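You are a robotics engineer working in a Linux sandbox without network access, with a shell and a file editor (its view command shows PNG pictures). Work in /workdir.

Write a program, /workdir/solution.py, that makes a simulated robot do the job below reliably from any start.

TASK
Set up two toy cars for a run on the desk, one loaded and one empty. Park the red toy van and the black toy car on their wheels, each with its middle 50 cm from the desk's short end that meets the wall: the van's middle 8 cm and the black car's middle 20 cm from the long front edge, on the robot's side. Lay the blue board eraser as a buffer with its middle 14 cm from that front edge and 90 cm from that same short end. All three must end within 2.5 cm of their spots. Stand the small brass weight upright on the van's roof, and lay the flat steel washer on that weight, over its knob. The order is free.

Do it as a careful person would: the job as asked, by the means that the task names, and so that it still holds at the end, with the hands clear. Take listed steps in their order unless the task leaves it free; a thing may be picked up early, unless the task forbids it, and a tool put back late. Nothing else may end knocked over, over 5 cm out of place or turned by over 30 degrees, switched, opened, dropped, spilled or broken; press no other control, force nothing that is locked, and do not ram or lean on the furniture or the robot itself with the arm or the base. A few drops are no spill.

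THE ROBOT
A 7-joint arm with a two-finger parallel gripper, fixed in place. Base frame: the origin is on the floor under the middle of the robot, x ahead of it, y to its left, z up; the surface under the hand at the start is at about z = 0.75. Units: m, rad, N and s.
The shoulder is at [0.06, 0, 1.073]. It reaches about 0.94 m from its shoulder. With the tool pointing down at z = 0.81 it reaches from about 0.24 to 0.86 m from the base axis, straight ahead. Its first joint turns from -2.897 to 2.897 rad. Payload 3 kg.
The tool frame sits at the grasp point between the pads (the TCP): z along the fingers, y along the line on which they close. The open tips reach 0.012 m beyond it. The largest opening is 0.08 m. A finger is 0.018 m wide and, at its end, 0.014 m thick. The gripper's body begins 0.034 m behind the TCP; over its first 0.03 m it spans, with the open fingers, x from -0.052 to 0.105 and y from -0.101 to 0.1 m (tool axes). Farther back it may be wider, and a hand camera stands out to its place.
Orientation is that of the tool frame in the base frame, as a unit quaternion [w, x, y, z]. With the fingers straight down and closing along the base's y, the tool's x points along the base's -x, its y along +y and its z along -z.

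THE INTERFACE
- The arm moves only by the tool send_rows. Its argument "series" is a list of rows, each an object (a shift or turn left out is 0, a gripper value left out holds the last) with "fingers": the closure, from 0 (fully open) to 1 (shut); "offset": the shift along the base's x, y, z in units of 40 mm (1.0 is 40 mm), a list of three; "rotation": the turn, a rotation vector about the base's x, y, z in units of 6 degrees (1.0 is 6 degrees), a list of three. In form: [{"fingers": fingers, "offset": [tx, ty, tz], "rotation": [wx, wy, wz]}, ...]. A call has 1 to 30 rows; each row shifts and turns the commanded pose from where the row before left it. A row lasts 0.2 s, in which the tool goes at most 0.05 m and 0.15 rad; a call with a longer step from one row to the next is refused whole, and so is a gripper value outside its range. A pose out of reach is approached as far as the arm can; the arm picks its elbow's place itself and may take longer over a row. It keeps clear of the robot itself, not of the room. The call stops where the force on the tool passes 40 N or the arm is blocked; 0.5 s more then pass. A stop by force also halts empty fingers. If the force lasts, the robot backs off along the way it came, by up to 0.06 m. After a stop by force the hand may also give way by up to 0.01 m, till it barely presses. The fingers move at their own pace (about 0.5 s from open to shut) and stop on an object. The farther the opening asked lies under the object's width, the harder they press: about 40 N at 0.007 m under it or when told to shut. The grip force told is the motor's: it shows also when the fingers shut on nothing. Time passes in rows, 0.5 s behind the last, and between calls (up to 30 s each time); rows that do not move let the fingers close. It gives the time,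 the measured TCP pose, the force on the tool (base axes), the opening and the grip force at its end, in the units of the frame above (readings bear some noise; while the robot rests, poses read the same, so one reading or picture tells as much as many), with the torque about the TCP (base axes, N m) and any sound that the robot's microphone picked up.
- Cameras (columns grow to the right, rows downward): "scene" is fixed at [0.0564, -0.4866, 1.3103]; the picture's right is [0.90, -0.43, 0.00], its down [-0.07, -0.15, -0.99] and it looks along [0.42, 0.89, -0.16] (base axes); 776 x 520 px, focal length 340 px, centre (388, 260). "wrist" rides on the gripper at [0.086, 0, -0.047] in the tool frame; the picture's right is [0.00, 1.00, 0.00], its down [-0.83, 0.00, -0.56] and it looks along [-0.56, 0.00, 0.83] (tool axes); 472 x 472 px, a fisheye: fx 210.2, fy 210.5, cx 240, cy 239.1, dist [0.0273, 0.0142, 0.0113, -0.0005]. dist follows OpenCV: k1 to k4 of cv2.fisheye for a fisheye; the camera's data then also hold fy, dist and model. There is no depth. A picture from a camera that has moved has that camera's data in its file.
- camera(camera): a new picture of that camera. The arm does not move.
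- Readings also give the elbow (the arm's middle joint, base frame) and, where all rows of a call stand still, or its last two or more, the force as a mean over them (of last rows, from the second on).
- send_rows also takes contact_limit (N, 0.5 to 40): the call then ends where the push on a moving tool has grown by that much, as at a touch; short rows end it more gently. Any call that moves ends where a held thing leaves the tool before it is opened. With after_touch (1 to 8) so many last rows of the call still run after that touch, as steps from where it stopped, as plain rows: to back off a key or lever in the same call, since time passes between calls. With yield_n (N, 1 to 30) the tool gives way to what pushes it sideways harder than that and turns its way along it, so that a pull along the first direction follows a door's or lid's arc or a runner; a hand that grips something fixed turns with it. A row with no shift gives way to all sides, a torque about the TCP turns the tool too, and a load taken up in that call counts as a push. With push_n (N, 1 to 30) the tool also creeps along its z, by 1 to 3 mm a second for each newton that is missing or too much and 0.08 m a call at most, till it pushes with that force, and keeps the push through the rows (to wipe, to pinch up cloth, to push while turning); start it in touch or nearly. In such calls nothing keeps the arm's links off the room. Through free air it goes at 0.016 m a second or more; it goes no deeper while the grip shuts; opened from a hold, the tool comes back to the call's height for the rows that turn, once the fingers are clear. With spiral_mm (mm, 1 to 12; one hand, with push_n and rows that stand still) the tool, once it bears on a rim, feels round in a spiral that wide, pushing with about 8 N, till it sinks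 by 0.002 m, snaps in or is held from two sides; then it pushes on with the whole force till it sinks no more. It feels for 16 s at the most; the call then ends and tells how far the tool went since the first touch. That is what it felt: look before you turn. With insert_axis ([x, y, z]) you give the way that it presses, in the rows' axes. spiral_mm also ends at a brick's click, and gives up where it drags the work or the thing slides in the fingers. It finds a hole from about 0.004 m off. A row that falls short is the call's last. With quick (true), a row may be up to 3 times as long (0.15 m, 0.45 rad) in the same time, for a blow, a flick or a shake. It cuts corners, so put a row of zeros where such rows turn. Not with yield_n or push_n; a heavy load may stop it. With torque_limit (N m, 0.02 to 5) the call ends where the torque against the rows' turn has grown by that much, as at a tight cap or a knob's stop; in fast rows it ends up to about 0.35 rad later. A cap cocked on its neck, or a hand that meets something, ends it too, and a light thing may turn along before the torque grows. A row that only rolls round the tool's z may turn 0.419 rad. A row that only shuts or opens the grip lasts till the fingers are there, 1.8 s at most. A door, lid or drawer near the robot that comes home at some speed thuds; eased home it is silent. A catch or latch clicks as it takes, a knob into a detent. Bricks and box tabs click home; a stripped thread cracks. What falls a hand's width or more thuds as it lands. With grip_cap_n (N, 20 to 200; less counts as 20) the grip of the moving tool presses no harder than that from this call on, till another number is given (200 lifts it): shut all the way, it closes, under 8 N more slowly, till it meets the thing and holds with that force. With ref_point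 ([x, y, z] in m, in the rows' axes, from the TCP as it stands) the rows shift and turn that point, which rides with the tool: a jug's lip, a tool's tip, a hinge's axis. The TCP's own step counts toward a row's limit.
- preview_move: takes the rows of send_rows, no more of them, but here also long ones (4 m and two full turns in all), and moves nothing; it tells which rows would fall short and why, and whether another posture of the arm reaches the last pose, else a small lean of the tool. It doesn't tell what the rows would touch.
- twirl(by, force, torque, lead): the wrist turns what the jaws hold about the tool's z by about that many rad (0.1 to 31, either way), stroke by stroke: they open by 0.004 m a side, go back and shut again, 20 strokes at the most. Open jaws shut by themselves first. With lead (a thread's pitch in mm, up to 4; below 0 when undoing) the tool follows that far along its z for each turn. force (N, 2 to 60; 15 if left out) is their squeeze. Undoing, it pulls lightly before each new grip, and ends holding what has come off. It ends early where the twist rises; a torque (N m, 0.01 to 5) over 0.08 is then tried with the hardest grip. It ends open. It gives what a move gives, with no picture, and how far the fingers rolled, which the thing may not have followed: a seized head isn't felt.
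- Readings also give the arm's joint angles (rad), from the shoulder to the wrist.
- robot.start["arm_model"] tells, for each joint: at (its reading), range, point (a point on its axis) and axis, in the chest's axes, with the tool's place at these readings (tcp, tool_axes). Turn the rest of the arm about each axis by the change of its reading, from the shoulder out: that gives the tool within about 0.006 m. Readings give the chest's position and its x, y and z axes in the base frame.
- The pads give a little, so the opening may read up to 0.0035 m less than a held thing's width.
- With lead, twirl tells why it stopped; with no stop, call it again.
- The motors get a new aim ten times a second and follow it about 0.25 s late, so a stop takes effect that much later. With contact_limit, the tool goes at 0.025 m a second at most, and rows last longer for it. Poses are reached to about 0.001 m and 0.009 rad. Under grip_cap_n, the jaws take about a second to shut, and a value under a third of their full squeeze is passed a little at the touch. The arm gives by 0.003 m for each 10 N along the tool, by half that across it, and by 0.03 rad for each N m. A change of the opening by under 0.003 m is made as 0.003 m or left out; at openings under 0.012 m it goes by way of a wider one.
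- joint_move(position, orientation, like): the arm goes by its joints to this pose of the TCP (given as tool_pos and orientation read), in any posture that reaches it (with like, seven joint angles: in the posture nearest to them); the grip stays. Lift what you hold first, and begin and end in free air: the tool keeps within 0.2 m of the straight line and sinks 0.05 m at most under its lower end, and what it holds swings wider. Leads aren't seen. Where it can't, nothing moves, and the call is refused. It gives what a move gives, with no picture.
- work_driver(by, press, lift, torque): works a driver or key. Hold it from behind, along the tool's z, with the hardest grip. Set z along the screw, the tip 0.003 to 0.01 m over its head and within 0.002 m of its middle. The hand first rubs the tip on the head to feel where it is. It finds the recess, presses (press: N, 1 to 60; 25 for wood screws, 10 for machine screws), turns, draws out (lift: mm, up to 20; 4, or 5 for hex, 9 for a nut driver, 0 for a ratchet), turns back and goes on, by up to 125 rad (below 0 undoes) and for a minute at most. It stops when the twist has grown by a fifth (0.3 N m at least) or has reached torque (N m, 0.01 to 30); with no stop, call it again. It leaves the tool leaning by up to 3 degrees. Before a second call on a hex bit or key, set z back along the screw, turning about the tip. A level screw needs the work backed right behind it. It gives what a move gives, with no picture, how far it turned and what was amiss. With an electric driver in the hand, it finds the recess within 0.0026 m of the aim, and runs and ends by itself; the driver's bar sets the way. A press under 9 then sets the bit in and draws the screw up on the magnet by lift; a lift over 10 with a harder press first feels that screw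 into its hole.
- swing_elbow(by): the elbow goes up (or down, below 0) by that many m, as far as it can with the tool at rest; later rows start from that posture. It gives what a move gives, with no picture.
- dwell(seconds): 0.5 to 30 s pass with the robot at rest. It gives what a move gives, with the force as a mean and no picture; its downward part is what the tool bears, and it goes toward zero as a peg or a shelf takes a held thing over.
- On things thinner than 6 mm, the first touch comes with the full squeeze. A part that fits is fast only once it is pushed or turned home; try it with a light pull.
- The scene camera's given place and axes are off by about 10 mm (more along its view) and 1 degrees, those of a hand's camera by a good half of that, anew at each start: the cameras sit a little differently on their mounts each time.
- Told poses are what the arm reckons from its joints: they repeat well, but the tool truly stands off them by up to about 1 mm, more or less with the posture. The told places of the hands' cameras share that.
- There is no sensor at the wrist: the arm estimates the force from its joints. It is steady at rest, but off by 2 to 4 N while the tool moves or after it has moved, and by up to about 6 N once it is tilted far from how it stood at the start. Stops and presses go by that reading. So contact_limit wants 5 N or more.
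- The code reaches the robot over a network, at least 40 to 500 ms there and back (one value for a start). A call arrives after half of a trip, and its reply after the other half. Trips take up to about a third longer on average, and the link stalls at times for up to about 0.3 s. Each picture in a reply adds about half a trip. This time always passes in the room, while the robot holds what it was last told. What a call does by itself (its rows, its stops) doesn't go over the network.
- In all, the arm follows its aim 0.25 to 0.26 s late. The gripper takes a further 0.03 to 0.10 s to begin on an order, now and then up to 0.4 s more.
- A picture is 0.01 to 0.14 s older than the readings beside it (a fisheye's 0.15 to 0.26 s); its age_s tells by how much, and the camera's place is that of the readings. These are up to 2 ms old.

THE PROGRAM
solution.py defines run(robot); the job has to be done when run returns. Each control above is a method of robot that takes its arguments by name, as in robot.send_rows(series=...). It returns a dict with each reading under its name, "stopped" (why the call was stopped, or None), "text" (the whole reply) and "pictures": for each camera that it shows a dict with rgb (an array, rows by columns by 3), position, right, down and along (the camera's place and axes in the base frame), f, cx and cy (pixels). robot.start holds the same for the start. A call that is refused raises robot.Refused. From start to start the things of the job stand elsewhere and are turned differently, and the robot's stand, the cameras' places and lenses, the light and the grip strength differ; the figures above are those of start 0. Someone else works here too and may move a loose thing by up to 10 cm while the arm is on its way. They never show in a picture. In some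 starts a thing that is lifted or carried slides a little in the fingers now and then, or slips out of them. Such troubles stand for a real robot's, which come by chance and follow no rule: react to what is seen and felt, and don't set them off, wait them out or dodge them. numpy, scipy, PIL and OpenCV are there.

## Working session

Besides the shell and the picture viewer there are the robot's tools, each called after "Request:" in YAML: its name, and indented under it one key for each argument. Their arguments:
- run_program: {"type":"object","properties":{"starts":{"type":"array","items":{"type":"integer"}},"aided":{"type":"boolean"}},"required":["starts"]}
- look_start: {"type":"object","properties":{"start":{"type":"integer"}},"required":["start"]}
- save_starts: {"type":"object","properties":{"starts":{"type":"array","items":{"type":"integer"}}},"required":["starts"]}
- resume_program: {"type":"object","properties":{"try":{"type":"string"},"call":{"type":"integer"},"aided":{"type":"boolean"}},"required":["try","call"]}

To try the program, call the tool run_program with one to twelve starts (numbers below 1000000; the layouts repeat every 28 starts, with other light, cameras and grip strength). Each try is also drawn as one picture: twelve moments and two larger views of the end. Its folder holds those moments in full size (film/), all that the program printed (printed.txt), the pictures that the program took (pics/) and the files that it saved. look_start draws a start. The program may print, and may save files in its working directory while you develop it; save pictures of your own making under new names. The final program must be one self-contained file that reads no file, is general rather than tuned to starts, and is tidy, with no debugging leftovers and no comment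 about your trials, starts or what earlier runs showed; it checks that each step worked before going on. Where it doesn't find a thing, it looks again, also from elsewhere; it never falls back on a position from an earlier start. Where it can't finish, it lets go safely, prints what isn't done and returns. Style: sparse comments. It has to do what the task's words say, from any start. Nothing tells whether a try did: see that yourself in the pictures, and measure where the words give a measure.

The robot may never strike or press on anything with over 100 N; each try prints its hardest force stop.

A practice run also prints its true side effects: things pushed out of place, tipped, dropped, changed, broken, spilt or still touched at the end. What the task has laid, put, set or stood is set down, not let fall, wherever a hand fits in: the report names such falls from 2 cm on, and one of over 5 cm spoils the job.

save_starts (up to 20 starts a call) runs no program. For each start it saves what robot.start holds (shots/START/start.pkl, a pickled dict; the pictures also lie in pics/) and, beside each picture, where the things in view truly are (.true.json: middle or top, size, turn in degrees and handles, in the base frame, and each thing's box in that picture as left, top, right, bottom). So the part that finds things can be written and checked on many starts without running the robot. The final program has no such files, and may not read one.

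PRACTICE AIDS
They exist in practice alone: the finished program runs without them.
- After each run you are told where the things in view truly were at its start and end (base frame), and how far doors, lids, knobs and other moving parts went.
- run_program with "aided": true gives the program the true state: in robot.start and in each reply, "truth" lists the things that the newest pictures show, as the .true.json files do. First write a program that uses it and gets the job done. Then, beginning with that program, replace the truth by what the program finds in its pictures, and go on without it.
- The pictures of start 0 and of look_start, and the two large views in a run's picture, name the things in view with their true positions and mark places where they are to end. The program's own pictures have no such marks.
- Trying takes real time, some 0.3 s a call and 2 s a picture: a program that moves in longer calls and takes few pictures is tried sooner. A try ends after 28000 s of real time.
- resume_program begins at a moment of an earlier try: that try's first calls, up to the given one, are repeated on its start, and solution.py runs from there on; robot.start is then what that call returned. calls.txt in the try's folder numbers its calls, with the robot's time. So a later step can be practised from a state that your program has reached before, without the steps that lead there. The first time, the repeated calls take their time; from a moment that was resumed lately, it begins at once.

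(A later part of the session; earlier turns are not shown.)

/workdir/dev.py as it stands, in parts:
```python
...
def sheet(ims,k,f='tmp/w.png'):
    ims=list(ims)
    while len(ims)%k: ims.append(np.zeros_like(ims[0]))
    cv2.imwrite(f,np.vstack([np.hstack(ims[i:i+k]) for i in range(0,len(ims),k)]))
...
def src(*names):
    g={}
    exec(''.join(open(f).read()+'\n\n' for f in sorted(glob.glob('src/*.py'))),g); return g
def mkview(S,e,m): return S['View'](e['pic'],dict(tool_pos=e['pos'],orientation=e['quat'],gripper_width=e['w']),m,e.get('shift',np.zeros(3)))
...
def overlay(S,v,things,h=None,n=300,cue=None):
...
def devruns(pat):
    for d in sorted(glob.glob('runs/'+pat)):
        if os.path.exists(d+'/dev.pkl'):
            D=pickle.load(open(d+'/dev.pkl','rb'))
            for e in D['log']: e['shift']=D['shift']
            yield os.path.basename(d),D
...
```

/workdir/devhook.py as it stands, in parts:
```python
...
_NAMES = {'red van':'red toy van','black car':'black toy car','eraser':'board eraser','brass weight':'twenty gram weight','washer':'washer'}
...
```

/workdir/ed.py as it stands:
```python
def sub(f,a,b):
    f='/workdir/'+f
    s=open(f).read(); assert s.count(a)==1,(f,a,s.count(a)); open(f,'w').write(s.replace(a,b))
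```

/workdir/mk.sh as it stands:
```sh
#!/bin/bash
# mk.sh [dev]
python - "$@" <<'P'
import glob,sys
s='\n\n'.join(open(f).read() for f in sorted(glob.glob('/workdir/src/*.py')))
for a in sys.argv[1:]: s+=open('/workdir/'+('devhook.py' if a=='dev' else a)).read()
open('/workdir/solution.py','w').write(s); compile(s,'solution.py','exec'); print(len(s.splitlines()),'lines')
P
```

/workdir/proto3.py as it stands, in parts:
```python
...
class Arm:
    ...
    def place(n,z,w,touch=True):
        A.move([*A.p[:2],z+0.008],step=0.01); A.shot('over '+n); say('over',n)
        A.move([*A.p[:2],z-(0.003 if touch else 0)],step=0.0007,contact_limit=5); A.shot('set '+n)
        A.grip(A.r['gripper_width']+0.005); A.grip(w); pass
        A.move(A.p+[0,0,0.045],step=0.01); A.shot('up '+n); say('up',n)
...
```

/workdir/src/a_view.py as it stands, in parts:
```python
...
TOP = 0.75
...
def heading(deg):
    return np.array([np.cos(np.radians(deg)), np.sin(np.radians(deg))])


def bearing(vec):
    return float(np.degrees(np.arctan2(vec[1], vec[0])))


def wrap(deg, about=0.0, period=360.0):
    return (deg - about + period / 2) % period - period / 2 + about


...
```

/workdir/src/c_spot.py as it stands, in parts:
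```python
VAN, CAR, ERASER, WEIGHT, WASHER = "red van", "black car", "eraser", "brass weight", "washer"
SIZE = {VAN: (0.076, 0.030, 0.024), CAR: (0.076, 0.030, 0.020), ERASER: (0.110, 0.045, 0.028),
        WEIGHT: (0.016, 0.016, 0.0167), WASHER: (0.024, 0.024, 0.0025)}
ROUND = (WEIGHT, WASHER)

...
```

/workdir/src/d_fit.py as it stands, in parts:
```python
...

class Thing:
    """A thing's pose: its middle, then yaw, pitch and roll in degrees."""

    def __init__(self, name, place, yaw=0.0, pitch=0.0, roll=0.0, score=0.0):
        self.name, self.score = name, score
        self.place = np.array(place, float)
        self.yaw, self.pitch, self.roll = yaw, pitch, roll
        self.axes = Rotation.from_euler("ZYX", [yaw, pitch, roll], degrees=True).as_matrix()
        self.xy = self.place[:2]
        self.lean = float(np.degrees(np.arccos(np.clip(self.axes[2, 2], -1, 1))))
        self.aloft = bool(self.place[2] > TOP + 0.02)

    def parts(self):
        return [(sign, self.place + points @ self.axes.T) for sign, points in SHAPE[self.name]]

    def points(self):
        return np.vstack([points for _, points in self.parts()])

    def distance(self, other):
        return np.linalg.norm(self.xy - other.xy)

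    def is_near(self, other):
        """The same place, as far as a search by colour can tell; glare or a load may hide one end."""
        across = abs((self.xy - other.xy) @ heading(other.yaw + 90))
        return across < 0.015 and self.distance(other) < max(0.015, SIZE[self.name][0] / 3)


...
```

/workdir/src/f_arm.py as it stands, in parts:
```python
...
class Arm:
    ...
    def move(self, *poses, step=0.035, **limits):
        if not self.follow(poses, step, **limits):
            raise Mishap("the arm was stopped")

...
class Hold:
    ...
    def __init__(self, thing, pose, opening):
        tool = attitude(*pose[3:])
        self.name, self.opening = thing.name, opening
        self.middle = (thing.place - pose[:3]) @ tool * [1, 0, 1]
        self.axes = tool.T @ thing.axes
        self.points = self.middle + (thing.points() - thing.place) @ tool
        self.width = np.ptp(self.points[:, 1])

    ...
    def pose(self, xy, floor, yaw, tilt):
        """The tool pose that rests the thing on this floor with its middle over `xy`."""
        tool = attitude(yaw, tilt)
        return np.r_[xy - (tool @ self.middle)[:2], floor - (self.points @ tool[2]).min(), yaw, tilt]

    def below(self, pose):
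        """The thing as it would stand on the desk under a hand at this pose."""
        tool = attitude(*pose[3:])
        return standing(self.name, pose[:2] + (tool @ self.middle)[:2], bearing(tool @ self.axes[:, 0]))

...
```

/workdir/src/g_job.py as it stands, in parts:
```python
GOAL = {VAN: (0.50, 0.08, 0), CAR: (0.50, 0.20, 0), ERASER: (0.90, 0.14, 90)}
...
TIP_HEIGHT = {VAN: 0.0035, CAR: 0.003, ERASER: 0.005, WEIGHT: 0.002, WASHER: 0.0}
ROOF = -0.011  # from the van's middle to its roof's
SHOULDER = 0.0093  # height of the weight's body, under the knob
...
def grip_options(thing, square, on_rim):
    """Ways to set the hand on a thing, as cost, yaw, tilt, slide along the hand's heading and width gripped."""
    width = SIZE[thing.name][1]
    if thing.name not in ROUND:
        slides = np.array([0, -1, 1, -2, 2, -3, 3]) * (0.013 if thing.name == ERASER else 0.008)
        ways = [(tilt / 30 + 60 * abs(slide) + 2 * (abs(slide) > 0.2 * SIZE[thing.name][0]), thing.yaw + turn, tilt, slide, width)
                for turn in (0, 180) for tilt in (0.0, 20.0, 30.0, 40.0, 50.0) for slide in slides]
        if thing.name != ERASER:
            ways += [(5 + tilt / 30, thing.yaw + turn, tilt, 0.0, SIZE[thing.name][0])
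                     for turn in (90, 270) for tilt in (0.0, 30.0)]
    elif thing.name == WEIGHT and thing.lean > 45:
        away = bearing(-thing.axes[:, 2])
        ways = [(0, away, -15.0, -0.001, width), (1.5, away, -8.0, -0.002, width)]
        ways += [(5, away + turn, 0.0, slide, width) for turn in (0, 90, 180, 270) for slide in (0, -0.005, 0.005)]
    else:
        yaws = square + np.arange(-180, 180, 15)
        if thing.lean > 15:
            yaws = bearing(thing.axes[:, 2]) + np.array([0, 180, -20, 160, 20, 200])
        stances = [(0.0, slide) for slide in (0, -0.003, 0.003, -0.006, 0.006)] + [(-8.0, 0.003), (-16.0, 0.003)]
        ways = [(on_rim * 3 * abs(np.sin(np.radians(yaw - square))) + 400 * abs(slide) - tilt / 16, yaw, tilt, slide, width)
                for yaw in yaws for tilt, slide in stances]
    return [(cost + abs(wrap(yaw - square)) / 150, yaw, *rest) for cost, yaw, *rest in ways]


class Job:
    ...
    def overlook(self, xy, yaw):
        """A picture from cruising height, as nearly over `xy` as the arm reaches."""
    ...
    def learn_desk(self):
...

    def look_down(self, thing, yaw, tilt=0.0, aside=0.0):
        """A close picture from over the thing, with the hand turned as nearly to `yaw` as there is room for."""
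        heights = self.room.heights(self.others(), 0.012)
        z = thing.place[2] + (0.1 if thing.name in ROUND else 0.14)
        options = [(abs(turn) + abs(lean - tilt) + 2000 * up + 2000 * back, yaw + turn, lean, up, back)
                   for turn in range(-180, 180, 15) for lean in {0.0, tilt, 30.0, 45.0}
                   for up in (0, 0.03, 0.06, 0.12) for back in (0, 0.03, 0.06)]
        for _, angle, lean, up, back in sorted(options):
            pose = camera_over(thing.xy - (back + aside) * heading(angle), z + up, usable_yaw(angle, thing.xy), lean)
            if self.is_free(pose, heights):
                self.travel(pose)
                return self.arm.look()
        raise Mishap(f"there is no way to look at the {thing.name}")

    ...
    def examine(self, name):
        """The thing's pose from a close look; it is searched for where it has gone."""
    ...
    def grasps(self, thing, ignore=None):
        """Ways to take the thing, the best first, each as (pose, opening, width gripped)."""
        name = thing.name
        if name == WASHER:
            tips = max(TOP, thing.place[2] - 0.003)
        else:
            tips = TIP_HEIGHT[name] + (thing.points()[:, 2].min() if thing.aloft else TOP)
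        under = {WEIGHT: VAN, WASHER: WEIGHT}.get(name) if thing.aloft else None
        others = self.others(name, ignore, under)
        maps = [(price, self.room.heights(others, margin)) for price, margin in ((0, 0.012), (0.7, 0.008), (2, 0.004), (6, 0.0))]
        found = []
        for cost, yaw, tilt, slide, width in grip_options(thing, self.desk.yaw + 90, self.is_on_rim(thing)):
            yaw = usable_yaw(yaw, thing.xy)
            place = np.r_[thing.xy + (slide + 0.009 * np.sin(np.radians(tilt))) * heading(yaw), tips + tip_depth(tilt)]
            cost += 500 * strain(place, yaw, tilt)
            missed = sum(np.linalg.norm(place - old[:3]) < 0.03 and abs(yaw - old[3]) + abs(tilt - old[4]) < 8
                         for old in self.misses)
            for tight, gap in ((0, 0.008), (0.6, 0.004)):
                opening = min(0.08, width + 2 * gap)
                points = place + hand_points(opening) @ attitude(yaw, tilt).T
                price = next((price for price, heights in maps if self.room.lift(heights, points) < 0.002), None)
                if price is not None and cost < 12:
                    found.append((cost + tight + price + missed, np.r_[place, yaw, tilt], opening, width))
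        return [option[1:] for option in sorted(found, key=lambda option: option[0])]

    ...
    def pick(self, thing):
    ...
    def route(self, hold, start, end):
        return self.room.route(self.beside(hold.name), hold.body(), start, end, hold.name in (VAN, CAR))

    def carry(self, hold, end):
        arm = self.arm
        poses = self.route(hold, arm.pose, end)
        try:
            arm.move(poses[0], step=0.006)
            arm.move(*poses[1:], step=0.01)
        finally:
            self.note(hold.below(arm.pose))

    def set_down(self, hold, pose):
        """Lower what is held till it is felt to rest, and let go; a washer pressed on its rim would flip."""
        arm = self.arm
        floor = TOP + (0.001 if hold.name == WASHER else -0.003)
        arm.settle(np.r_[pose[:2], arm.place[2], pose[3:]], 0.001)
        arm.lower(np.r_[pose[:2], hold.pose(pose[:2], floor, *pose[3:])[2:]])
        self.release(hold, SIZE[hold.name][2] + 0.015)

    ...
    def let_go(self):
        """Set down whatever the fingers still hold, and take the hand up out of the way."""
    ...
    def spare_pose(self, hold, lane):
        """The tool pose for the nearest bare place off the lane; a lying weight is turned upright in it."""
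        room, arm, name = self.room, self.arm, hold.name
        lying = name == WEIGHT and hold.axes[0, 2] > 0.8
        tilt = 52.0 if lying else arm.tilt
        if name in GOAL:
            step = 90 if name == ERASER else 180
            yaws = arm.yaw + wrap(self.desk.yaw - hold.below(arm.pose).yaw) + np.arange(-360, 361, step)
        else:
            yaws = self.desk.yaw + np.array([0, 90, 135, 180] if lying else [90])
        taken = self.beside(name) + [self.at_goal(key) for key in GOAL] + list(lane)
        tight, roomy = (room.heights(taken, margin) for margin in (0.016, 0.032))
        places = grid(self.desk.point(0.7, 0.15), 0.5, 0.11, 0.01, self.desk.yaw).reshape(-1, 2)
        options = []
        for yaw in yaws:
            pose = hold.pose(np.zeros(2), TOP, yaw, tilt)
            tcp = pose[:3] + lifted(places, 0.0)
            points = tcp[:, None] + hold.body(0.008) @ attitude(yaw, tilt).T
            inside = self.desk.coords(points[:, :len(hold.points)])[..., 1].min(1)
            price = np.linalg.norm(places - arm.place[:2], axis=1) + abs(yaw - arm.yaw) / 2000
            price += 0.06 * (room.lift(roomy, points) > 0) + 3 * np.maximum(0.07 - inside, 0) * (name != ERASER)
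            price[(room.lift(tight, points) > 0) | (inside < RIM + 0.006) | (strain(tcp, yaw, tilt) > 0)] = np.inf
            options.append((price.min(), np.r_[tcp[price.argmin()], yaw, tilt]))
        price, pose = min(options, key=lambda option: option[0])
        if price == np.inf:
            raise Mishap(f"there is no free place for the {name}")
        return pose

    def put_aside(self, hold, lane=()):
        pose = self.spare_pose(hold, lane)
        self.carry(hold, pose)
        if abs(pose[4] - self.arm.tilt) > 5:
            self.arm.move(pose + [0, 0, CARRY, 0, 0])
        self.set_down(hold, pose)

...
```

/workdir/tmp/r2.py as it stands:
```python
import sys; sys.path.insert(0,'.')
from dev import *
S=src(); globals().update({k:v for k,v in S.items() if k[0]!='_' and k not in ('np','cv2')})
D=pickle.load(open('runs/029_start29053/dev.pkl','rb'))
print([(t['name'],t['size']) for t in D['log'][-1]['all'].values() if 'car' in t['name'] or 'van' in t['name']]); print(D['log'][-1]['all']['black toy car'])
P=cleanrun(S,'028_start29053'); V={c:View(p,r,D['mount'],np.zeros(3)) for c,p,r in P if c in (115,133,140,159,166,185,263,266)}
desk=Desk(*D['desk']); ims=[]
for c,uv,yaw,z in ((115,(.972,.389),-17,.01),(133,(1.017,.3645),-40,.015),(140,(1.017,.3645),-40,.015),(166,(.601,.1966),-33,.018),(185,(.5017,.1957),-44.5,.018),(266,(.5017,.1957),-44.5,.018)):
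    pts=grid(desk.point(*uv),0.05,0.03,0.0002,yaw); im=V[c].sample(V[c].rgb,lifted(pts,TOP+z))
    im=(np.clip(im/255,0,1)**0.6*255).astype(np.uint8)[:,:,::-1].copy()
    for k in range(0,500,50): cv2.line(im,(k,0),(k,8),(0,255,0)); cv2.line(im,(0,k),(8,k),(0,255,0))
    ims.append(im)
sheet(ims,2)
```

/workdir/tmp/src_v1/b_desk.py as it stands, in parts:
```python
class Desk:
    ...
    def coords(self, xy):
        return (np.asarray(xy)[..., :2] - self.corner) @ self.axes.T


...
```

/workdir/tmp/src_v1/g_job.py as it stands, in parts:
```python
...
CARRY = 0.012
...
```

View /workdir/tmp/w.png

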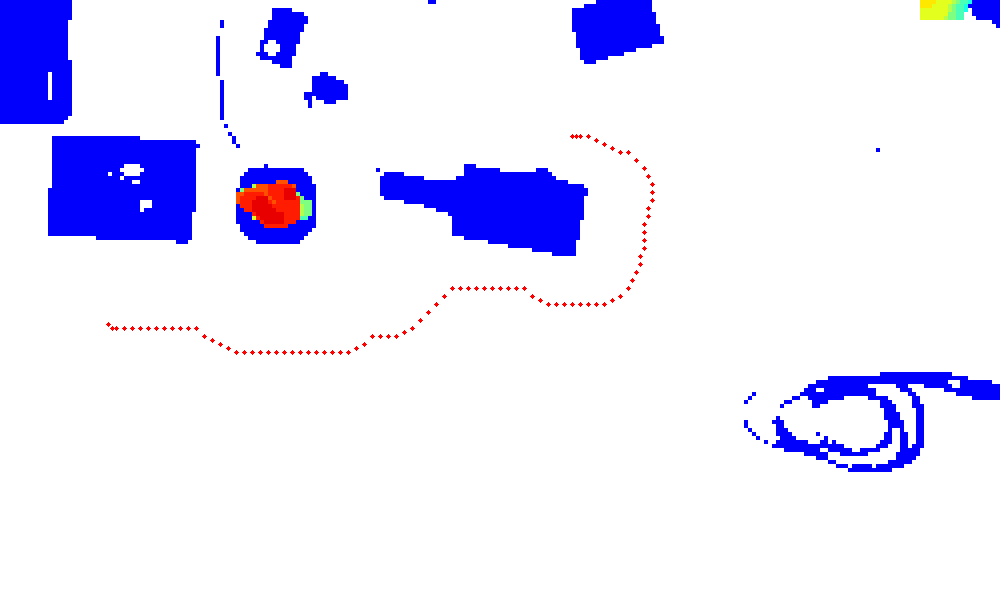

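```bash
cd /workdir && sed -i "s/t\['size'\])/t.get('size'))/" tmp/r2.py && python tmp/r2.py
```

```text
[('red toy van', [0.076, 0.03, 0.02]), ('black toy car', [0.076, 0.03, 0.016]), ('blue toy car', [0.076, 0.03, 0.016]), ('red van rear left wheel', None), ('red van front left wheel', None), ('red van rear right wheel', None), ('black car front left wheel', None), ('black car rear right wheel', None), ('blue car front right wheel', None), ('black car front right wheel', None), ('blue car rear right wheel', None), ('red van front right wheel', None), ('blue car front left wheel', None)]
{'name': 'black toy car', 'centre': [0.298, 0.553, 0.762], 'size': [0.076, 0.03, 0.016], 'yaw': -45.0, 'tilt': 0, 'foot_top_z': [0.753, 0.77]}
```

View /workdir/tmp/w.png

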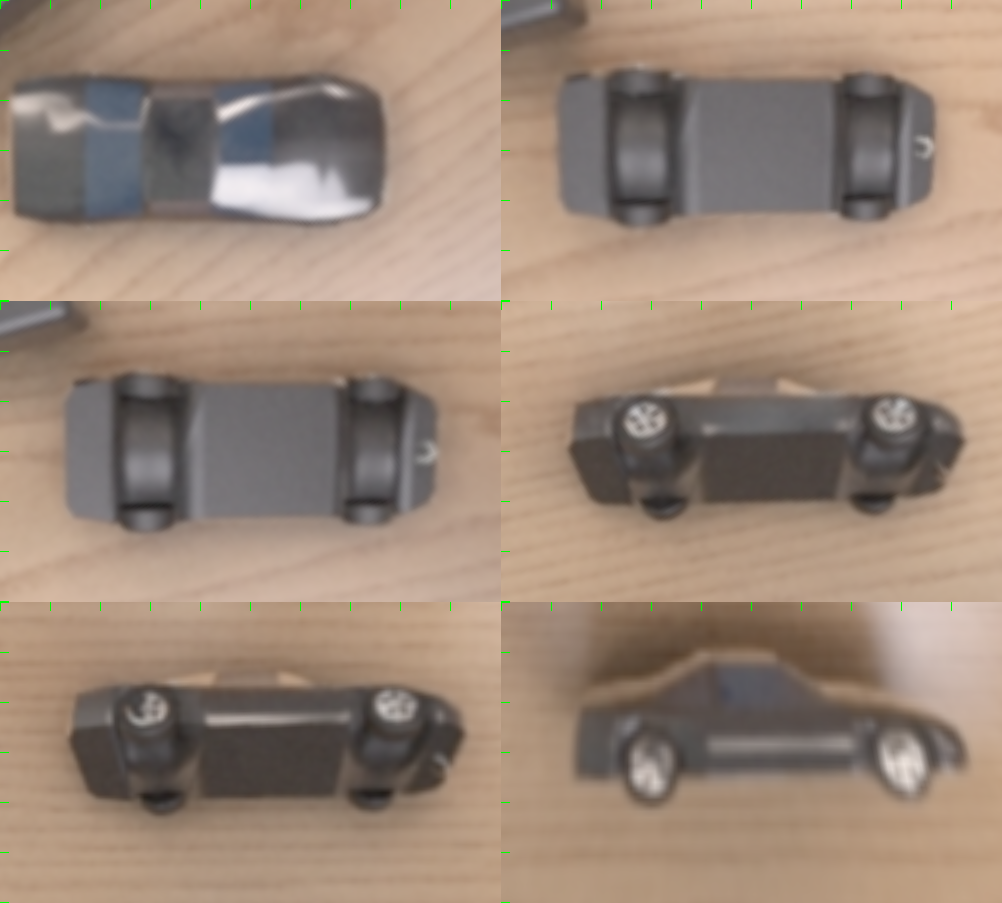

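```bash
cd /workdir && cp -r src tmp/src_028 && python - <<'P'
from ed import sub
f='src/g_job.py'
sub(f,'''ROOF = -0.011''','''# Carried this high, a slipping thing drops clear of the fingers instead of jamming under them.
CLEARANCE = {VAN: 0.022, CAR: 0.020, ERASER: 0.019, WEIGHT: 0.0, WASHER: 0.0}
ROOF = -0.011''')
sub(f,'''        poses = self.route(hold, arm.pose, end)
        try:''','''        poses = self.route(hold, arm.pose, end)
        poses[:, 2] = np.maximum(poses[:, 2], hold.pose(end[:2], TOP + CLEARANCE[hold.name], arm.yaw, arm.tilt)[2])
        try:''')
sub(f,'''        if thing.name != ERASER:
            ways += [(5 + tilt / 30, thing.yaw + turn, tilt, 0.0, SIZE[thing.name][0])
                     for turn in (90, 270) for tilt in (0.0, 30.0)]
''','''        if thing.lean > 45:
            # Held by its ends, a toppled car rolls toward its wheels as the hand leans forward.
            ways = [(5 + cost, *rest) for cost, *rest in ways]
            ways += [(5 + tilt / 5, thing.yaw + turn, tilt, 0.0, length) for turn in (90, 270) for tilt in (-25.0, -15.0, -5.0)
                     if heading(thing.yaw + turn) @ thing.axes[:2, 2] < 0.3]
        elif thing.name in CARS:
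            ways += [(5 + tilt / 30, thing.yaw + turn, tilt, 0.0, length) for turn in (90, 270) for tilt in (0.0, 30.0)]
''')
sub(f,'''    width = SIZE[thing.name][1]
    if thing.name not in ROUND:''','''    length, width, _ = SIZE[thing.name]
    if thing.name not in ROUND:''')
sub(f,'2 * (abs(slide) > 0.2 * SIZE[thing.name][0])','2 * (abs(slide) > 0.2 * length)')
sub(f,'hold.name in (VAN, CAR))','hold.name in CARS)')
sub('src/c_spot.py','ROUND = (WEIGHT, WASHER)','CARS, ROUND = (VAN, CAR), (WEIGHT, WASHER)')
sub(f,'''a lying weight is turned upright in it."""''','''a toppled thing is turned toward upright in it."""''')
sub(f,'''        lying = name == WEIGHT and hold.axes[0, 2] > 0.8
''','''        lying = name != WASHER and arm.tilt < -3 and arm.axes[2] @ hold.axes[:, 2] < 0.7
''')
sub(f,'''        else:
            tips = TIP_HEIGHT[name] + (''','''        elif name in CARS and thing.lean > 45:
            tips = TOP + 0.006
        else:
            tips = TIP_HEIGHT[name] + (''')
P
cat > exp_2.py <<'P'


def _true(name):
    T = _spy.T[_NAMES[name]]; c = np.array(T['centre']); pre = 'red van' if name == VAN else 'black car'
    best = None
    for s in (1, -1):
        R = Rotation.from_euler('ZYX', [T['yaw'], 0, s * T['tilt']], degrees=True).as_matrix(); e = 0
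        for t in _spy.log[-1]['truth']:
            if t['name'].startswith(pre) and 'wheel' in t['name']:
                e += np.linalg.norm((R.T @ (np.array(t['centre']) - c))[1:] - [0.0125 * (1 if 'left' in t['name'] else -1), -0.007])
        if best is None or e < best[0]: best = (e, s, R)
    return Thing(name, c - 0.002 * best[2][:, 2], T['yaw'], 0, best[1] * T['tilt'])
def _shots(job, name):
    job.overlook(job.things[name].xy, job.desk.yaw + 90)
    t = job.things[name] = _true(name); n = len(_spy.log)
    for turn in (90, 270): job.look_down(t, t.yaw + turn, aside=0.10)
    job.look_down(t, t.yaw + 90)
    t = job.things[name] = _true(name)
    for e in _spy.log[n - 1:]: e['tag'] = 'posture'; e['pose'] = (name, t.place, t.yaw, t.roll)
    print('  ## %s at %s yaw %.0f roll %.0f' % (name, np.round(job.desk.coords(t.xy), 3), t.yaw, t.roll)); return t
def _tip(job, t, away):
    global grip_options
    old = grip_options
    grip_options = lambda th, sq, rim: [(5 + tilt / 5, away, tilt, 0.0, 0.076) for tilt in (-25.0, -15.0)]
    TIP_HEIGHT[t.name], keep = 0.005, TIP_HEIGHT[t.name]
    try: hold = job.pick(t)
    finally: grip_options = old; TIP_HEIGHT[t.name] = keep
    hold.axes = hold.axes @ Rotation.from_euler('x', 90 * (t.lean < 45), degrees=True).as_matrix()
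    job.put_aside(hold)
def _rolls(job, name):
    job.put_aside(job.pick(job.examine(name))) if job.desk.coords(job.things[name].xy)[1] > 0.25 else None
    t = _shots(job, name)
    for k in range(7):
        try:
            if k < 2 and t.lean < 150:
                away = bearing(t.axes[:2, 2]) if t.lean > 45 else wrap(t.yaw + 90, job.desk.yaw + 90, 180)
                _tip(job, t, away)
            elif t.lean > 45: job.put_aside(job.pick(t))
            else: break
        except Mishap as e: print('  ## failed', e); job.let_go()
        t = _shots(job, name)
def run(robot):
    job = Job(robot); job.learn_desk()
    for name in (CAR, VAN): _rolls(job, name)
    job.let_go()
P
./mk.sh exp_2.py dev
```

```text
1454 lines
```

Request:
run_program:
  starts: [33203]
  aided: true

```text
start 33203: the program ran to its end; ended at 774 s after 369 calls; force stops 0; side effects: black car tipped; picture: runs/030_start33203/film.png
truly, at the start (base frame, m): red toy van middle [0.578, 0.172, 0.764], turned 45.0 degrees; oak desk middle [0.752, 0.349, 0.375], turned 45.0 degrees; black toy car middle [0.792, 0.318, 0.762], turned -17.0 degrees; board eraser middle [0.448, 0.317, 0.764], turned 45.0 degrees; twenty gram weight middle [0.566, 0.292, 0.758], turned 119.0 degrees; washer middle [0.544, 0.058, 0.751], turned 118.0 degrees
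truly, at the end (base frame, m): red toy van middle [0.31, 0.343, 0.764], turned -150.0 degrees; oak desk middle [0.752, 0.349, 0.375], turned 45.0 degrees; black toy car middle [0.653, 0.043, 0.757], turned -44.0 degrees; board eraser middle [0.448, 0.317, 0.764], turned 45.0 degrees; washer middle [0.544, 0.058, 0.751], turned 118.0 degrees; red van front right wheel middle [0.285, 0.34, 0.756], turned to 510.0 degrees (shut 0.0, open 360.0); microphone head middle [0.54, 0.476, 0.87], turned to -0.0 degrees (shut 0.0, open 35.0); desk microphone middle [0.54, 0.476, 0.8], turned 45.0 degrees; top right desk drawer middle [0.472, 0.408, 0.614], slid to 0.0 (shut 0.0, open 0.4); blue car rear right wheel middle [0.628, 0.397, 0.756], turned to 2.1 degrees (shut 0.0, open 360.0); blue car front right wheel middle [0.654, 0.359, 0.756], turned to 2.1 degrees (shut 0.0, open 360.0); blue toy car middle [0.649, 0.384, 0.762], turned -56.0 degrees; kit leaflet middle [0.443, 0.598, 0.751], its own corners [[0.453, 0.508, 0.75], [0.531, 0.578, 0.751], [0.432, 0.688, 0.75], [0.354, 0.618, 0.75]], 100% lying open; portable drive middle [0.707, 0.3, 0.761], turned 124.0 degrees; white bottle cap middle [0.654, 0.513, 0.76], turned 45.0 degrees; middle right desk drawer middle [0.472, 0.408, 0.465], slid to 0.0 (shut 0.0, open 0.4)
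truly, parts that move: microphone mute key slides from 0 (shut) to 2 (open) mm: -0 at the start, -0 to -0 on the way, -0 at the end; microphone head turns from 0 (shut) to 35 (open) degrees: -0 at the start, -0 to -0 on the way, -0 at the end; blue car front right wheel turns from 0 (shut) to 360 (open) degrees: 2.1 at the start, 2.1 to 2.1 on the way, 2.1 at the end; top left desk drawer slides from 0 (shut) to 400 (open) mm: 0 at the start, 0 to 0 on the way, 0 at the end; phone home key slides from 0 (shut) to 2 (open) mm: -0 at the start, -0 to -0 on the way, -0 at the end; monitor screen turns from 0 (shut) to 15 (open) degrees: -0 at the start, -0 to -0 on the way, -0 at the end; top right desk drawer slides from 0 (shut) to 400 (open) mm: 0 at the start, 0 to 0 on the way, 0 at the end; red van rear left wheel turns from 0 (shut) to 360 (open) degrees: 0 at the start, -453 to 8.8 on the way, -453 at the end
 t774 calls 369 pics 81 cpu 38
```

```bash
cd /workdir && grep -v "search\|route\|carry.*None\|put_aside" runs/030_start33203/out.txt | cut -c1-220
```

```text
  #0-52 t87 p16 learn_desk  -> None |  w0.0801 
  #58-58 t128 p17 sight black car -> black car(0.7921 0.3184 0.7600 y-16 l0 s0.50)[err [ 0.1  0.4 -2. ] y1 tl0] |  w0.0801 
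  #58-65 t142 p18 pick black car -> [-0.008   0.      0.0052] | [  0.7843   0.3205   0.7652 -16.2116   0.    ] w0.0292 19N
      touch#68 ['set_down'] z15.1 [-1.6, -2.0, 0.7]
  #68-72 t162 p18 release black car -> None | [  0.7593   0.1728   0.7995 -44.6666   0.212 ] w0.0801 
  ## black car at [1.051 0.26 ] yaw -45 roll 0
  #83-90 t197 p23 pick black car -> [ 0.0005 -0.      0.0102] | [  0.7632   0.1643   0.7694  44.9874 -25.0245] w0.0751 20N
      touch#94 ['set_down'] z22.5 [-3.3, -0.3, -0.5]
  #94-98 t216 p23 release black car -> None | [ 0.6789  0.0818  0.8076 44.982  52.0844] w0.0801 
  ## black car at [1.052 0.163] yaw -38 roll 167
  #109-118 t252 p28 pick black car -> [0.0019 0.     0.0127] | [  0.6962   0.0943   0.7713  52.046  -25.1124] w0.0750 19N
      stop#122 stopped in row 15: the held thing left the tool; the commanded pose is now the measured on [0.6805, 0.083, 0.7678] [-2.7, 1.2, -0.2] 0.0512
  ## failed it slipped from the fingers
  ## black car at [1.063 0.109] yaw -43 roll 167
  #137-145 t304 p33 pick black car -> [0.0014 0.     0.0122] | [  0.665    0.0492   0.7706  46.8345 -24.9337] w0.0751 19N
      touch#149 ['set_down'] z21.2 [-1.4, 0.0, 0.0]
  #149-153 t321 p33 release black car -> None | [ 0.6734  0.0616  0.8061 44.8033 51.92  ] w0.0801 
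  ## black car at [1.059 0.093] yaw -44 roll 167
  #169-169 t349 p38 is_still black car -> False |  w0.0801 
  #166-169 pick black car(0.6533 0.0433 0.7589 y-44 l167 s0.00)[err [0.3 0.3 1.9] y0 tl167] RAISED Mishap('the black car has moved')
  ## failed the black car has moved
  ## black car at [1.059 0.093] yaw -44 roll 167
  #185-185 t378 p43 is_still black car -> False |  w0.0801 
  #182-185 pick black car(0.6533 0.0433 0.7589 y-44 l167 s0.00)[err [0.3 0.3 1.9] y0 tl167] RAISED Mishap('the black car has moved')
  ## failed the black car has moved
  ## black car at [1.059 0.093] yaw -44 roll 167
  #201-201 t407 p48 is_still black car -> False |  w0.0801 
  #198-201 pick black car(0.6533 0.0433 0.7589 y-44 l167 s0.00)[err [0.3 0.3 1.9] y0 tl167] RAISED Mishap('the black car has moved')
  ## failed the black car has moved
  ## black car at [1.059 0.093] yaw -44 roll 167
  #217-217 t435 p53 is_still black car -> False |  w0.0801 
  #214-217 pick black car(0.6533 0.0433 0.7589 y-44 l167 s0.00)[err [0.3 0.3 1.9] y0 tl167] RAISED Mishap('the black car has moved')
  ## failed the black car has moved
  ## black car at [1.059 0.093] yaw -44 roll 167
  ## red van at [0.915 0.131] yaw 45 roll 0
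  #242-249 t502 p62 pick red van -> [-0.0006 -0.      0.0089] | [  0.5752   0.1752   0.7698 -45.1556 -24.8942] w0.0748 20N
      touch#254 ['set_down'] z22.3 [-3.1, 1.6, 0.9]
  #254-258 t525 p62 release red van -> None | [ 0.6776  0.0944  0.8111 44.5935 52.0538] w0.0801 
  ## red van at [1.041 0.149] yaw 137 roll 112
  #271-278 t570 p67 pick red van -> [-0.0001  0.      0.0092] | [  0.6777   0.0921   0.7711  46.8247 -25.0363] w0.0757 21N
      REACH#283 [0.3217, 0.3341, 0.7818] [-0.18, 0.56, 0.906, 2.665, -2.857, 0.75, -0.618]
      REACH#284 [0.3219, 0.3333, 0.7814] [-0.431, 0.785, 1.037, 2.695, -2.861, 0.853, -0.887]
      REACH#285 [0.3226, 0.3346, 0.7825] [-0.405, 0.756, 1.028, 2.688, -2.855, 0.838, -0.855]
  #285-289 t603 p67 release red van -> None | [  0.3222   0.334    0.8213 224.5486  48.4471] w0.0801 
  ## red van at [0.617 0.1  ] yaw -45 roll 112
  #302-313 t649 p72 pick red van -> [0.0002 0.     0.0082] | [  0.3442   0.3588   0.7703  45.1784 -24.9371] w0.0757 20N
      REACH#317 [0.3232, 0.3346, 0.789] [-1.759, -0.346, 2.848, 2.634, 0.834, 0.056, -3.641]
      REACH#318 [0.3222, 0.3351, 0.7904] [-1.758, -0.342, 2.852, 2.637, 0.838, 0.047, -3.643]
      REACH#319 [0.3225, 0.3359, 0.7913] [-1.766, -0.34, 2.866, 2.639, 0.85, 0.03, -3.651]
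      REACH#320 [0.3224, 0.3359, 0.7921] [-1.759, -0.339, 2.859, 2.641, 0.845, 0.033, -3.646]
      REACH#321 [0.3224, 0.3369, 0.794] [-1.761, -0.335, 2.864, 2.644, 0.85, 0.017, -3.649]
      REACH#322 [0.3226, 0.3367, 0.7946] [-1.733, -0.335, 2.841, 2.648, 0.84, 0.014, -3.625]
  ## failed the arm does not get there
      REACH#323 [0.3229, 0.3387, 0.7887] [-1.742, -0.36, 2.854, 2.628, 0.866, 0.019, -3.644]
  ## red van at [0.616 0.072] yaw 135 roll 112
  #339-346 t720 p77 pick red van -> [0.0001 0.     0.0088] | [  0.328    0.3455   0.7708 225.1556 -24.8942] w0.0757 20N
      REACH#349 [0.3226, 0.3335, 0.7892] [-1.775, -0.339, 2.855, 2.635, 0.824, 0.068, -3.646]
  #350-354 t737 p77 release red van -> None | [  0.322    0.343    0.8368 222.0604  25.6056] w0.0801 
  ## red van at [0.604 0.061] yaw -150 roll 0
```

```bash
cd /workdir && cat > tmp/p1.py <<'P'
import sys; sys.path.insert(0,'.')
from dev import *
S=src(); globals().update({k:v for k,v in S.items() if k[0]!='_' and k not in ('np','cv2')})
def sets(pat):
    for r,D in devruns(pat):
        L=[e for e in D['log'] if e['tag']=='posture']; last=None
        for k in range(0,len(L)-3,4):
            n,p,y,ro=L[k]['pose']
            if last is not None and np.linalg.norm(p-last)<0.001: continue
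            last=p
            yield r,Thing(n,p,y,0,ro),[mkview(S,e,D['mount']) for e in L[k:k+4]]
if __name__=='__main__':
    ims=[]
    for i,(r,t,V) in enumerate(sets(sys.argv[1])):
        if str(i) in sys.argv[2].split(','):
            ims+=[overlay(S,v,[t],n=260) for v in V[1:]]; cv2.putText(ims[-1],'%d r%d'%(i,t.roll),(5,20),0,0.7,(0,255,0),2)
    sheet(ims,6)
P
python tmp/p1.py '030*' 0,1,2,3,4,5,6,7
```

```text
(no output)
```

View /workdir/tmp/w.png

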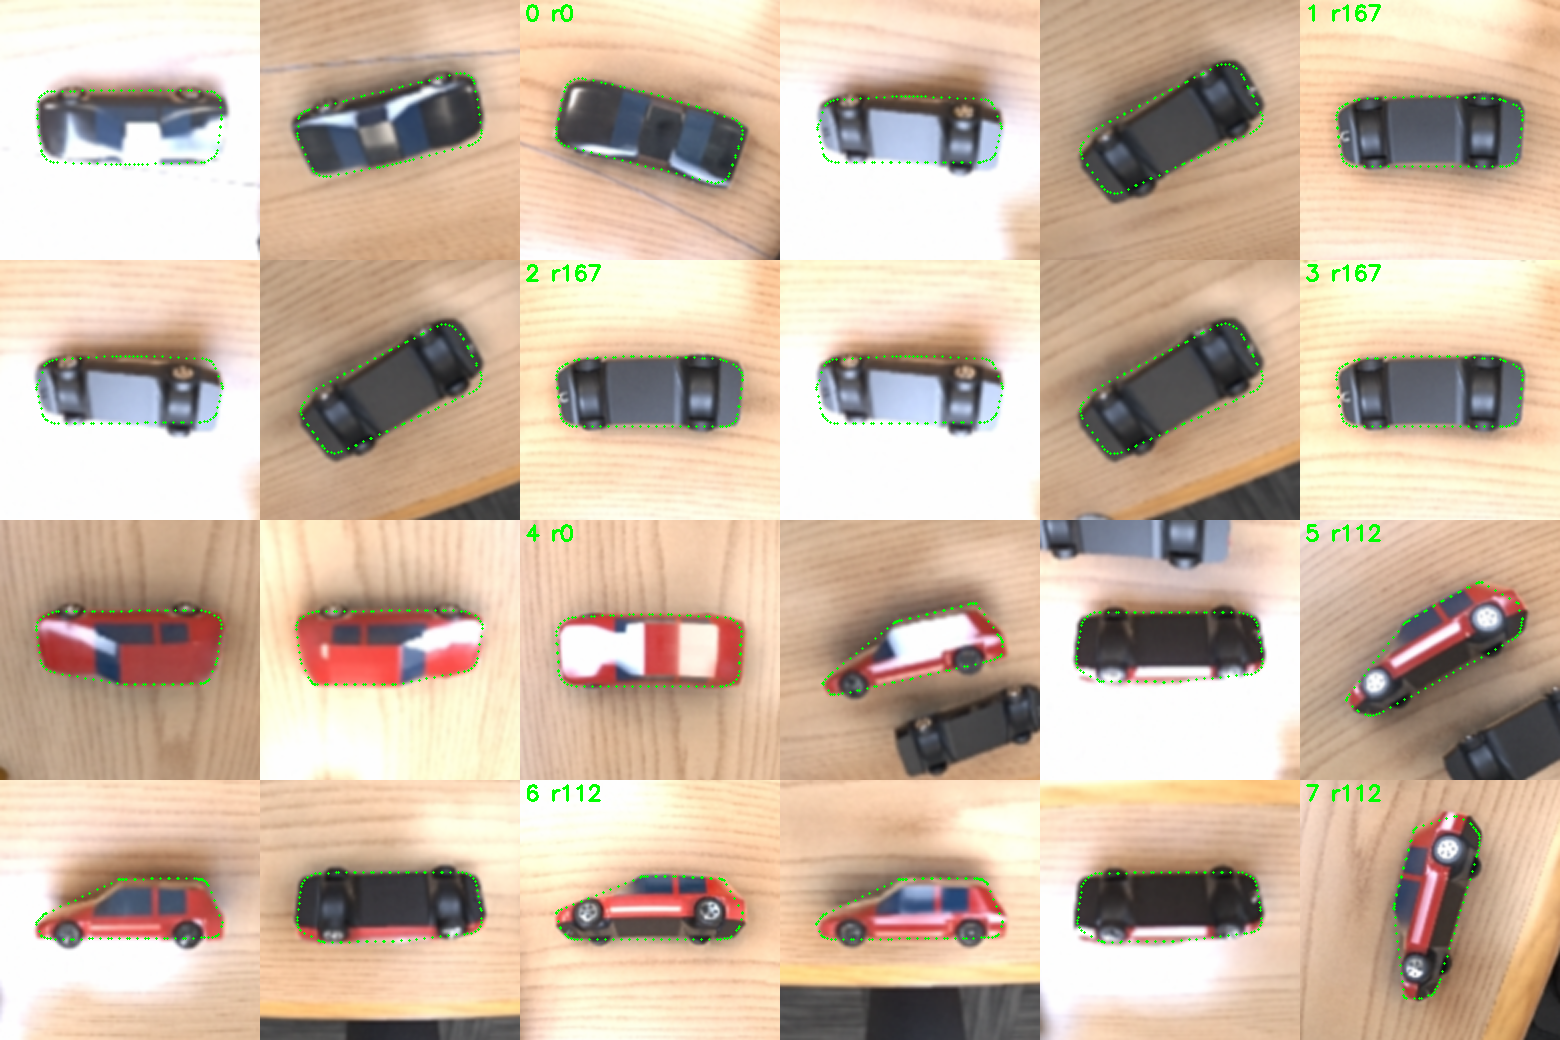

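```bash
cd /workdir && python - <<'P'
from ed import sub
f='src/g_job.py'
sub(f,'''            tips = TOP + 0.006
''','''            tips = TOP + 0.004
''')
sub(f,'''        lying = name != WASHER and arm.tilt < -3 and arm.axes[2] @ hold.axes[:, 2] < 0.7
        tilt = 52.0 if lying else arm.tilt
        if name in GOAL:
            step = 90 if name == ERASER else 180
            yaws = arm.yaw + wrap(self.desk.yaw - hold.below(arm.pose).yaw) + np.arange(-360, 361, step)
        else:
            yaws = self.desk.yaw + np.array([0, 90, 135, 180] if lying else [90])
''','''        tilt, yaws = arm.tilt, [self.desk.yaw + 90]
        if name != WASHER and hold.lean > 45 and tilt < -3:
            # From its roof, a car gets to its wheels by way of its side.
            tilt = min(52, tilt + 180 - ON_SIDE) if hold.lean > 145 else 52
            yaws = yaws if name in CARS else self.desk.yaw + np.array([0, 90, 135, 180])
        elif name in GOAL:
            step = 90 if name == ERASER else 180
            yaws = arm.yaw + wrap(self.desk.yaw - hold.below(arm.pose).yaw) + np.arange(-360, 361, step)
''')
sub('src/f_arm.py','self.name, self.opening = thing.name, opening','self.name, self.lean, self.opening = thing.name, thing.lean, opening')
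sub('src/d_fit.py','''

class Thing:''','''ON_SIDE = 114  # roll of a car that lies on its side


class Thing:''')
sub(f,'''    def look_down(self, thing, yaw, tilt=0.0, aside=0.0):''','''    def look_down(self, thing, yaw, tilt=0.0, aside=0.0, height=None):''')
sub(f,'''        z = thing.place[2] + (0.1 if thing.name in ROUND else 0.14)''','''        z = thing.place[2] + (height or (0.1 if thing.name in ROUND else 0.14))''')
f='exp_2.py'
sub(f,'''    return Thing(name, c - 0.002''','''    if T['tilt'] > 150: return Thing(name, c + [0, 0, 0.002], T['yaw'], 180 - T['tilt'], 180)
    return Thing(name, c - 0.002''')
sub(f,'aside=0.10)','aside=0.115, height=0.075)')
sub(f,'''    hold.axes = hold.axes @ Rotation.from_euler('x', 90 * (t.lean < 45), degrees=True).as_matrix()
    job.put_aside(hold)''','''    hold.lean = 90
    if t.lean < 45:
        pose = job.spare_pose(hold, ()); job.carry(hold, pose); job.arm.move(pose + [0, 0, CARRY, 0, 0]); job.set_down(hold, pose)
    else: job.put_aside(hold)''')
sub(f,"for k in range(7):","for k in range(6):")
sub(f,"def run(robot):\n","def run(robot):\n    Job.is_still = lambda *a: True\n")
P
./mk.sh exp_2.py dev
```

```text
1460 lines
```

Request:
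run_program:
  starts: [29053,16811,34242]
  aided: true

```text
start 29053: the program ran to its end; ended at 876 s after 400 calls; force stops 0; side effects: black car tipped; picture: runs/031_start29053/film.png
truly, at the start (base frame, m): red toy van middle [0.593, 0.251, 0.764], turned 45.0 degrees; oak desk middle [0.717, 0.384, 0.375], turned 45.0 degrees; black toy car middle [0.757, 0.354, 0.762], turned -17.0 degrees; board eraser middle [0.35, 0.289, 0.764], turned 45.0 degrees; twenty gram weight middle [0.45, 0.298, 0.758], turned -34.0 degrees; washer middle [0.598, 0.045, 0.751], turned -23.0 degrees; portable drive middle [0.671, 0.335, 0.761], turned 124.0 degrees; microphone mute key middle [0.504, 0.511, 0.925], slid to -0.0 (shut 0.0, open 0.002); soft measuring tape middle [0.776, -0.062, 0.757], its own corners [[0.75, -0.083, 0.751], [0.978, -0.266, 0.75], [0.991, -0.256, 0.75], [0.75, -0.083, 0.767]], 57% lying open; blue toy car middle [0.614, 0.42, 0.762], turned -56.0 degrees; microphone head middle [0.504, 0.511, 0.87], turned to -0.0 degrees (shut 0.0, open 35.0)
truly, at the end (base frame, m): red toy van middle [0.134, 0.572, 0.764], turned 129.0 degrees; oak desk middle [0.717, 0.384, 0.375], turned 45.0 degrees; black toy car middle [0.655, 0.089, 0.757], turned -43.0 degrees; board eraser middle [0.35, 0.289, 0.764], turned 45.0 degrees; twenty gram weight middle [0.45, 0.298, 0.758], turned -34.0 degrees; washer middle [0.598, 0.045, 0.751], turned -23.0 degrees; red van front right wheel middle [0.127, 0.596, 0.756], turned to -0.0 degrees (shut 0.0, open 360.0); kit leaflet middle [0.407, 0.634, 0.751], its own corners [[0.418, 0.543, 0.75], [0.496, 0.614, 0.751], [0.397, 0.724, 0.75], [0.319, 0.653, 0.75]], 100%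 lying open; open bead bag middle [0.264, 0.853, 0.759]; microphone head middle [0.504, 0.511, 0.87], turned to -0.0 degrees (shut 0.0, open 35.0); microphone mute key middle [0.504, 0.511, 0.925], slid to -0.0 (shut 0.0, open 0.002); desk microphone middle [0.504, 0.511, 0.8], turned 45.0 degrees; top right desk drawer middle [0.437, 0.444, 0.614], slid to 0.0 (shut 0.0, open 0.4)
truly, parts that move: microphone mute key slides from 0 (shut) to 2 (open) mm: -0 at the start, -0 to -0 on the way, -0 at the end; microphone head turns from 0 (shut) to 35 (open) degrees: -0 at the start, -0 to -0 on the way, -0 at the end; top left desk drawer slides from 0 (shut) to 400 (open) mm: 0 at the start, 0 to 0 on the way, 0 at the end; phone home key slides from 0 (shut) to 2 (open) mm: -0 at the start, -0 to -0 on the way, -0 at the end; monitor screen turns from 0 (shut) to 15 (open) degrees: -0 at the start, -0 to -0 on the way, -0 at the end; top right desk drawer slides from 0 (shut) to 400 (open) mm: 0 at the start, 0 to 0 on the way, 0 at the end; red van rear left wheel turns from 0 (shut) to 360 (open) degrees: 0 at the start, -1.4 to 4.6 on the way, 4.6 at the end; red van front left wheel turns from 0 (shut) to 360 (open) degrees: 0 at the start, -1.5 to 20.6 on the way, 20.6 at the end
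 t876 calls 400 pics 73 cpu 37

start 16811: the program ran to its end; ended at 820 s after 410 calls; force stops 0; side effects: black car tipped; picture: runs/031_start16811/film.png
truly, at the start (base frame, m): red toy van middle [0.599, 0.153, 0.764], turned 45.0 degrees; oak desk middle [0.787, 0.384, 0.375], turned 45.0 degrees; black toy car middle [0.827, 0.353, 0.762], turned -17.0 degrees; board eraser middle [0.403, 0.379, 0.764], turned 45.0 degrees; twenty gram weight middle [0.414, 0.266, 0.758], turned -94.0 degrees; washer middle [0.637, 0.061, 0.751], turned -157.0 degrees; microphone head middle [0.575, 0.511, 0.87], turned to -0.0 degrees (shut 0.0, open 35.0); kit leaflet middle [0.478, 0.633, 0.751], its own corners [[0.489, 0.543, 0.75], [0.567, 0.614, 0.751], [0.468, 0.724, 0.75], [0.39, 0.653, 0.75]], 100% lying open
truly, at the end (base frame, m): red toy van middle [0.202, 0.636, 0.764], turned -40.0 degrees; oak desk middle [0.787, 0.384, 0.375], turned 45.0 degrees; black toy car middle [0.19, 0.556, 0.757], turned -41.0 degrees; board eraser middle [0.403, 0.379, 0.764], turned 45.0 degrees; twenty gram weight middle [0.414, 0.266, 0.758], turned -94.0 degrees; washer middle [0.637, 0.061, 0.751], turned -157.0 degrees; red van front right wheel middle [0.213, 0.613, 0.756], turned to -8.0 degrees (shut 0.0, open 360.0); black car rear right wheel middle [0.181, 0.578, 0.766], turned to -24.0 degrees (shut 0.0, open 360.0); black car front right wheel middle [0.215, 0.549, 0.757], turned to 2.1 degrees (shut 0.0, open 360.0); open bead bag middle [0.335, 0.853, 0.759]; top left desk drawer middle [0.201, 0.751, 0.614], slid to 0.0 (shut 0.0, open 0.4); kit leaflet middle [0.478, 0.633, 0.751], its own corners [[0.489, 0.543, 0.75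], [0.567, 0.614, 0.751], [0.468, 0.724, 0.75], [0.39, 0.653, 0.75]], 100% lying open; pen middle [0.524, 0.781, 0.765], turned 48.0 degrees; mobile phone middle [0.515, 0.798, 0.755], turned 45.0 degrees; sticky note leaf middle [0.485, 0.966, 0.839], its own corners [[0.445, 0.976, 0.817], [0.495, 0.925, 0.817], [0.519, 0.949, 0.866], [0.468, 1.0, 0.866]], 61% lying open; microphone head middle [0.575, 0.511, 0.87], turned to -0.0 degrees (shut 0.0, open 35.0)
truly, parts that move: microphone head turns from 0 (shut) to 35 (open) degrees: -0 at the start, -0 to -0 on the way, -0 at the end; top left desk drawer slides from 0 (shut) to 400 (open) mm: 0 at the start, 0 to 0 on the way, 0 at the end; microphone mute key slides from 0 (shut) to 2 (open) mm: -0 at the start, -0 to -0 on the way, -0 at the end; phone home key slides from 0 (shut) to 2 (open) mm: -0 at the start, -0 to -0 on the way, -0 at the end; monitor screen turns from 0 (shut) to 15 (open) degrees: -0 at the start, -0 to -0 on the way, -0 at the end; top right desk drawer slides from 0 (shut) to 400 (open) mm: 0 at the start, 0 to 0 on the way, 0 at the end; red van front left wheel turns from 0 (shut) to 360 (open) degrees: 0 at the start, -10.4 to 0 on the way, -10.4 at the end; red van rear left wheel turns from 0 (shut) to 360 (open) degrees: 0 at the start, -10.3 to 0 on the way, -10.3 at the end
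 t820 calls 410 pics 74 cpu 38

start 34242: the program ran to its end; ended at 721 s after 349 calls; force stops 0; side effects: black car tipped; picture: runs/031_start34242/film.png
truly, at the start (base frame, m): red toy van middle [0.552, 0.177, 0.764], turned 45.0 degrees; oak desk middle [0.681, 0.349, 0.375], turned 45.0 degrees; black toy car middle [0.721, 0.318, 0.762], turned -17.0 degrees; board eraser middle [0.442, 0.272, 0.764], turned 45.0 degrees; twenty gram weight middle [0.345, 0.42, 0.758], turned -140.0 degrees; washer middle [0.58, 0.057, 0.751], turned -160.0 degrees; soft measuring tape middle [0.741, -0.097, 0.757], its own corners [[0.715, -0.118, 0.751], [0.943, -0.302, 0.75], [0.956, -0.292, 0.75], [0.714, -0.118, 0.767]], 57% lying open
truly, at the end (base frame, m): red toy van middle [0.298, 0.329, 0.764], turned -40.0 degrees; oak desk middle [0.681, 0.349, 0.375], turned 45.0 degrees; black toy car middle [0.678, 0.054, 0.757], turned -43.0 degrees; board eraser middle [0.44, 0.275, 0.764], turned 43.0 degrees; twenty gram weight middle [0.345, 0.42, 0.758], turned -140.0 degrees; microphone head middle [0.469, 0.476, 0.87], turned to -0.0 degrees (shut 0.0, open 35.0); microphone mute key middle [0.469, 0.476, 0.925], slid to -0.0 (shut 0.0, open 0.002); desk microphone middle [0.469, 0.476, 0.8], turned 45.0 degrees; blue car rear right wheel middle [0.557, 0.397, 0.756], turned to 2.1 degrees (shut 0.0, open 360.0); kit leaflet middle [0.372, 0.598, 0.751], its own corners [[0.382, 0.508, 0.75], [0.46, 0.578, 0.751], [0.361, 0.688, 0.75], [0.283, 0.618, 0.75]], 100% lying open; blue toy car middle [0.578, 0.384, 0.762], turned -56.0 degrees; blue car front right wheel middle [0.583, 0.359, 0.756], turned to 2.1 degrees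 (shut 0.0, open 360.0); white bottle cap middle [0.583, 0.513, 0.76], turned 45.0 degrees; microphone cord middle [0.547, 0.61, 0.781]; portable drive middle [0.636, 0.3, 0.761], turned 124.0 degrees; paper scrap middle [0.592, 0.592, 0.751], its own corners [[0.573, 0.561, 0.751], [0.627, 0.586, 0.751], [0.611, 0.623, 0.751], [0.556, 0.597, 0.75]], 100% lying open
truly, parts that move: microphone mute key slides from 0 (shut) to 2 (open) mm: -0 at the start, -0 to -0 on the way, -0 at the end; microphone head turns from 0 (shut) to 35 (open) degrees: -0 at the start, -0 to -0 on the way, -0 at the end; phone home key slides from 0 (shut) to 2 (open) mm: -0 at the start, -0 to -0 on the way, -0 at the end; top left desk drawer slides from 0 (shut) to 400 (open) mm: 0 at the start, 0 to 0 on the way, 0 at the end; monitor screen turns from 0 (shut) to 15 (open) degrees: -0 at the start, -0 to -0 on the way, -0 at the end; top right desk drawer slides from 0 (shut) to 400 (open) mm: 0 at the start, 0 to 0 on the way, 0 at the end; red van rear left wheel turns from 0 (shut) to 360 (open) degrees: 0 at the start, -1.6 to 5.4 on the way, -1.6 at the end; monitor power key slides from 0 (shut) to 2 (open) mm: -0 at the start, -0 to -0 on the way, -0 at the end
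 t721 calls 349 pics 67 cpu 36
```

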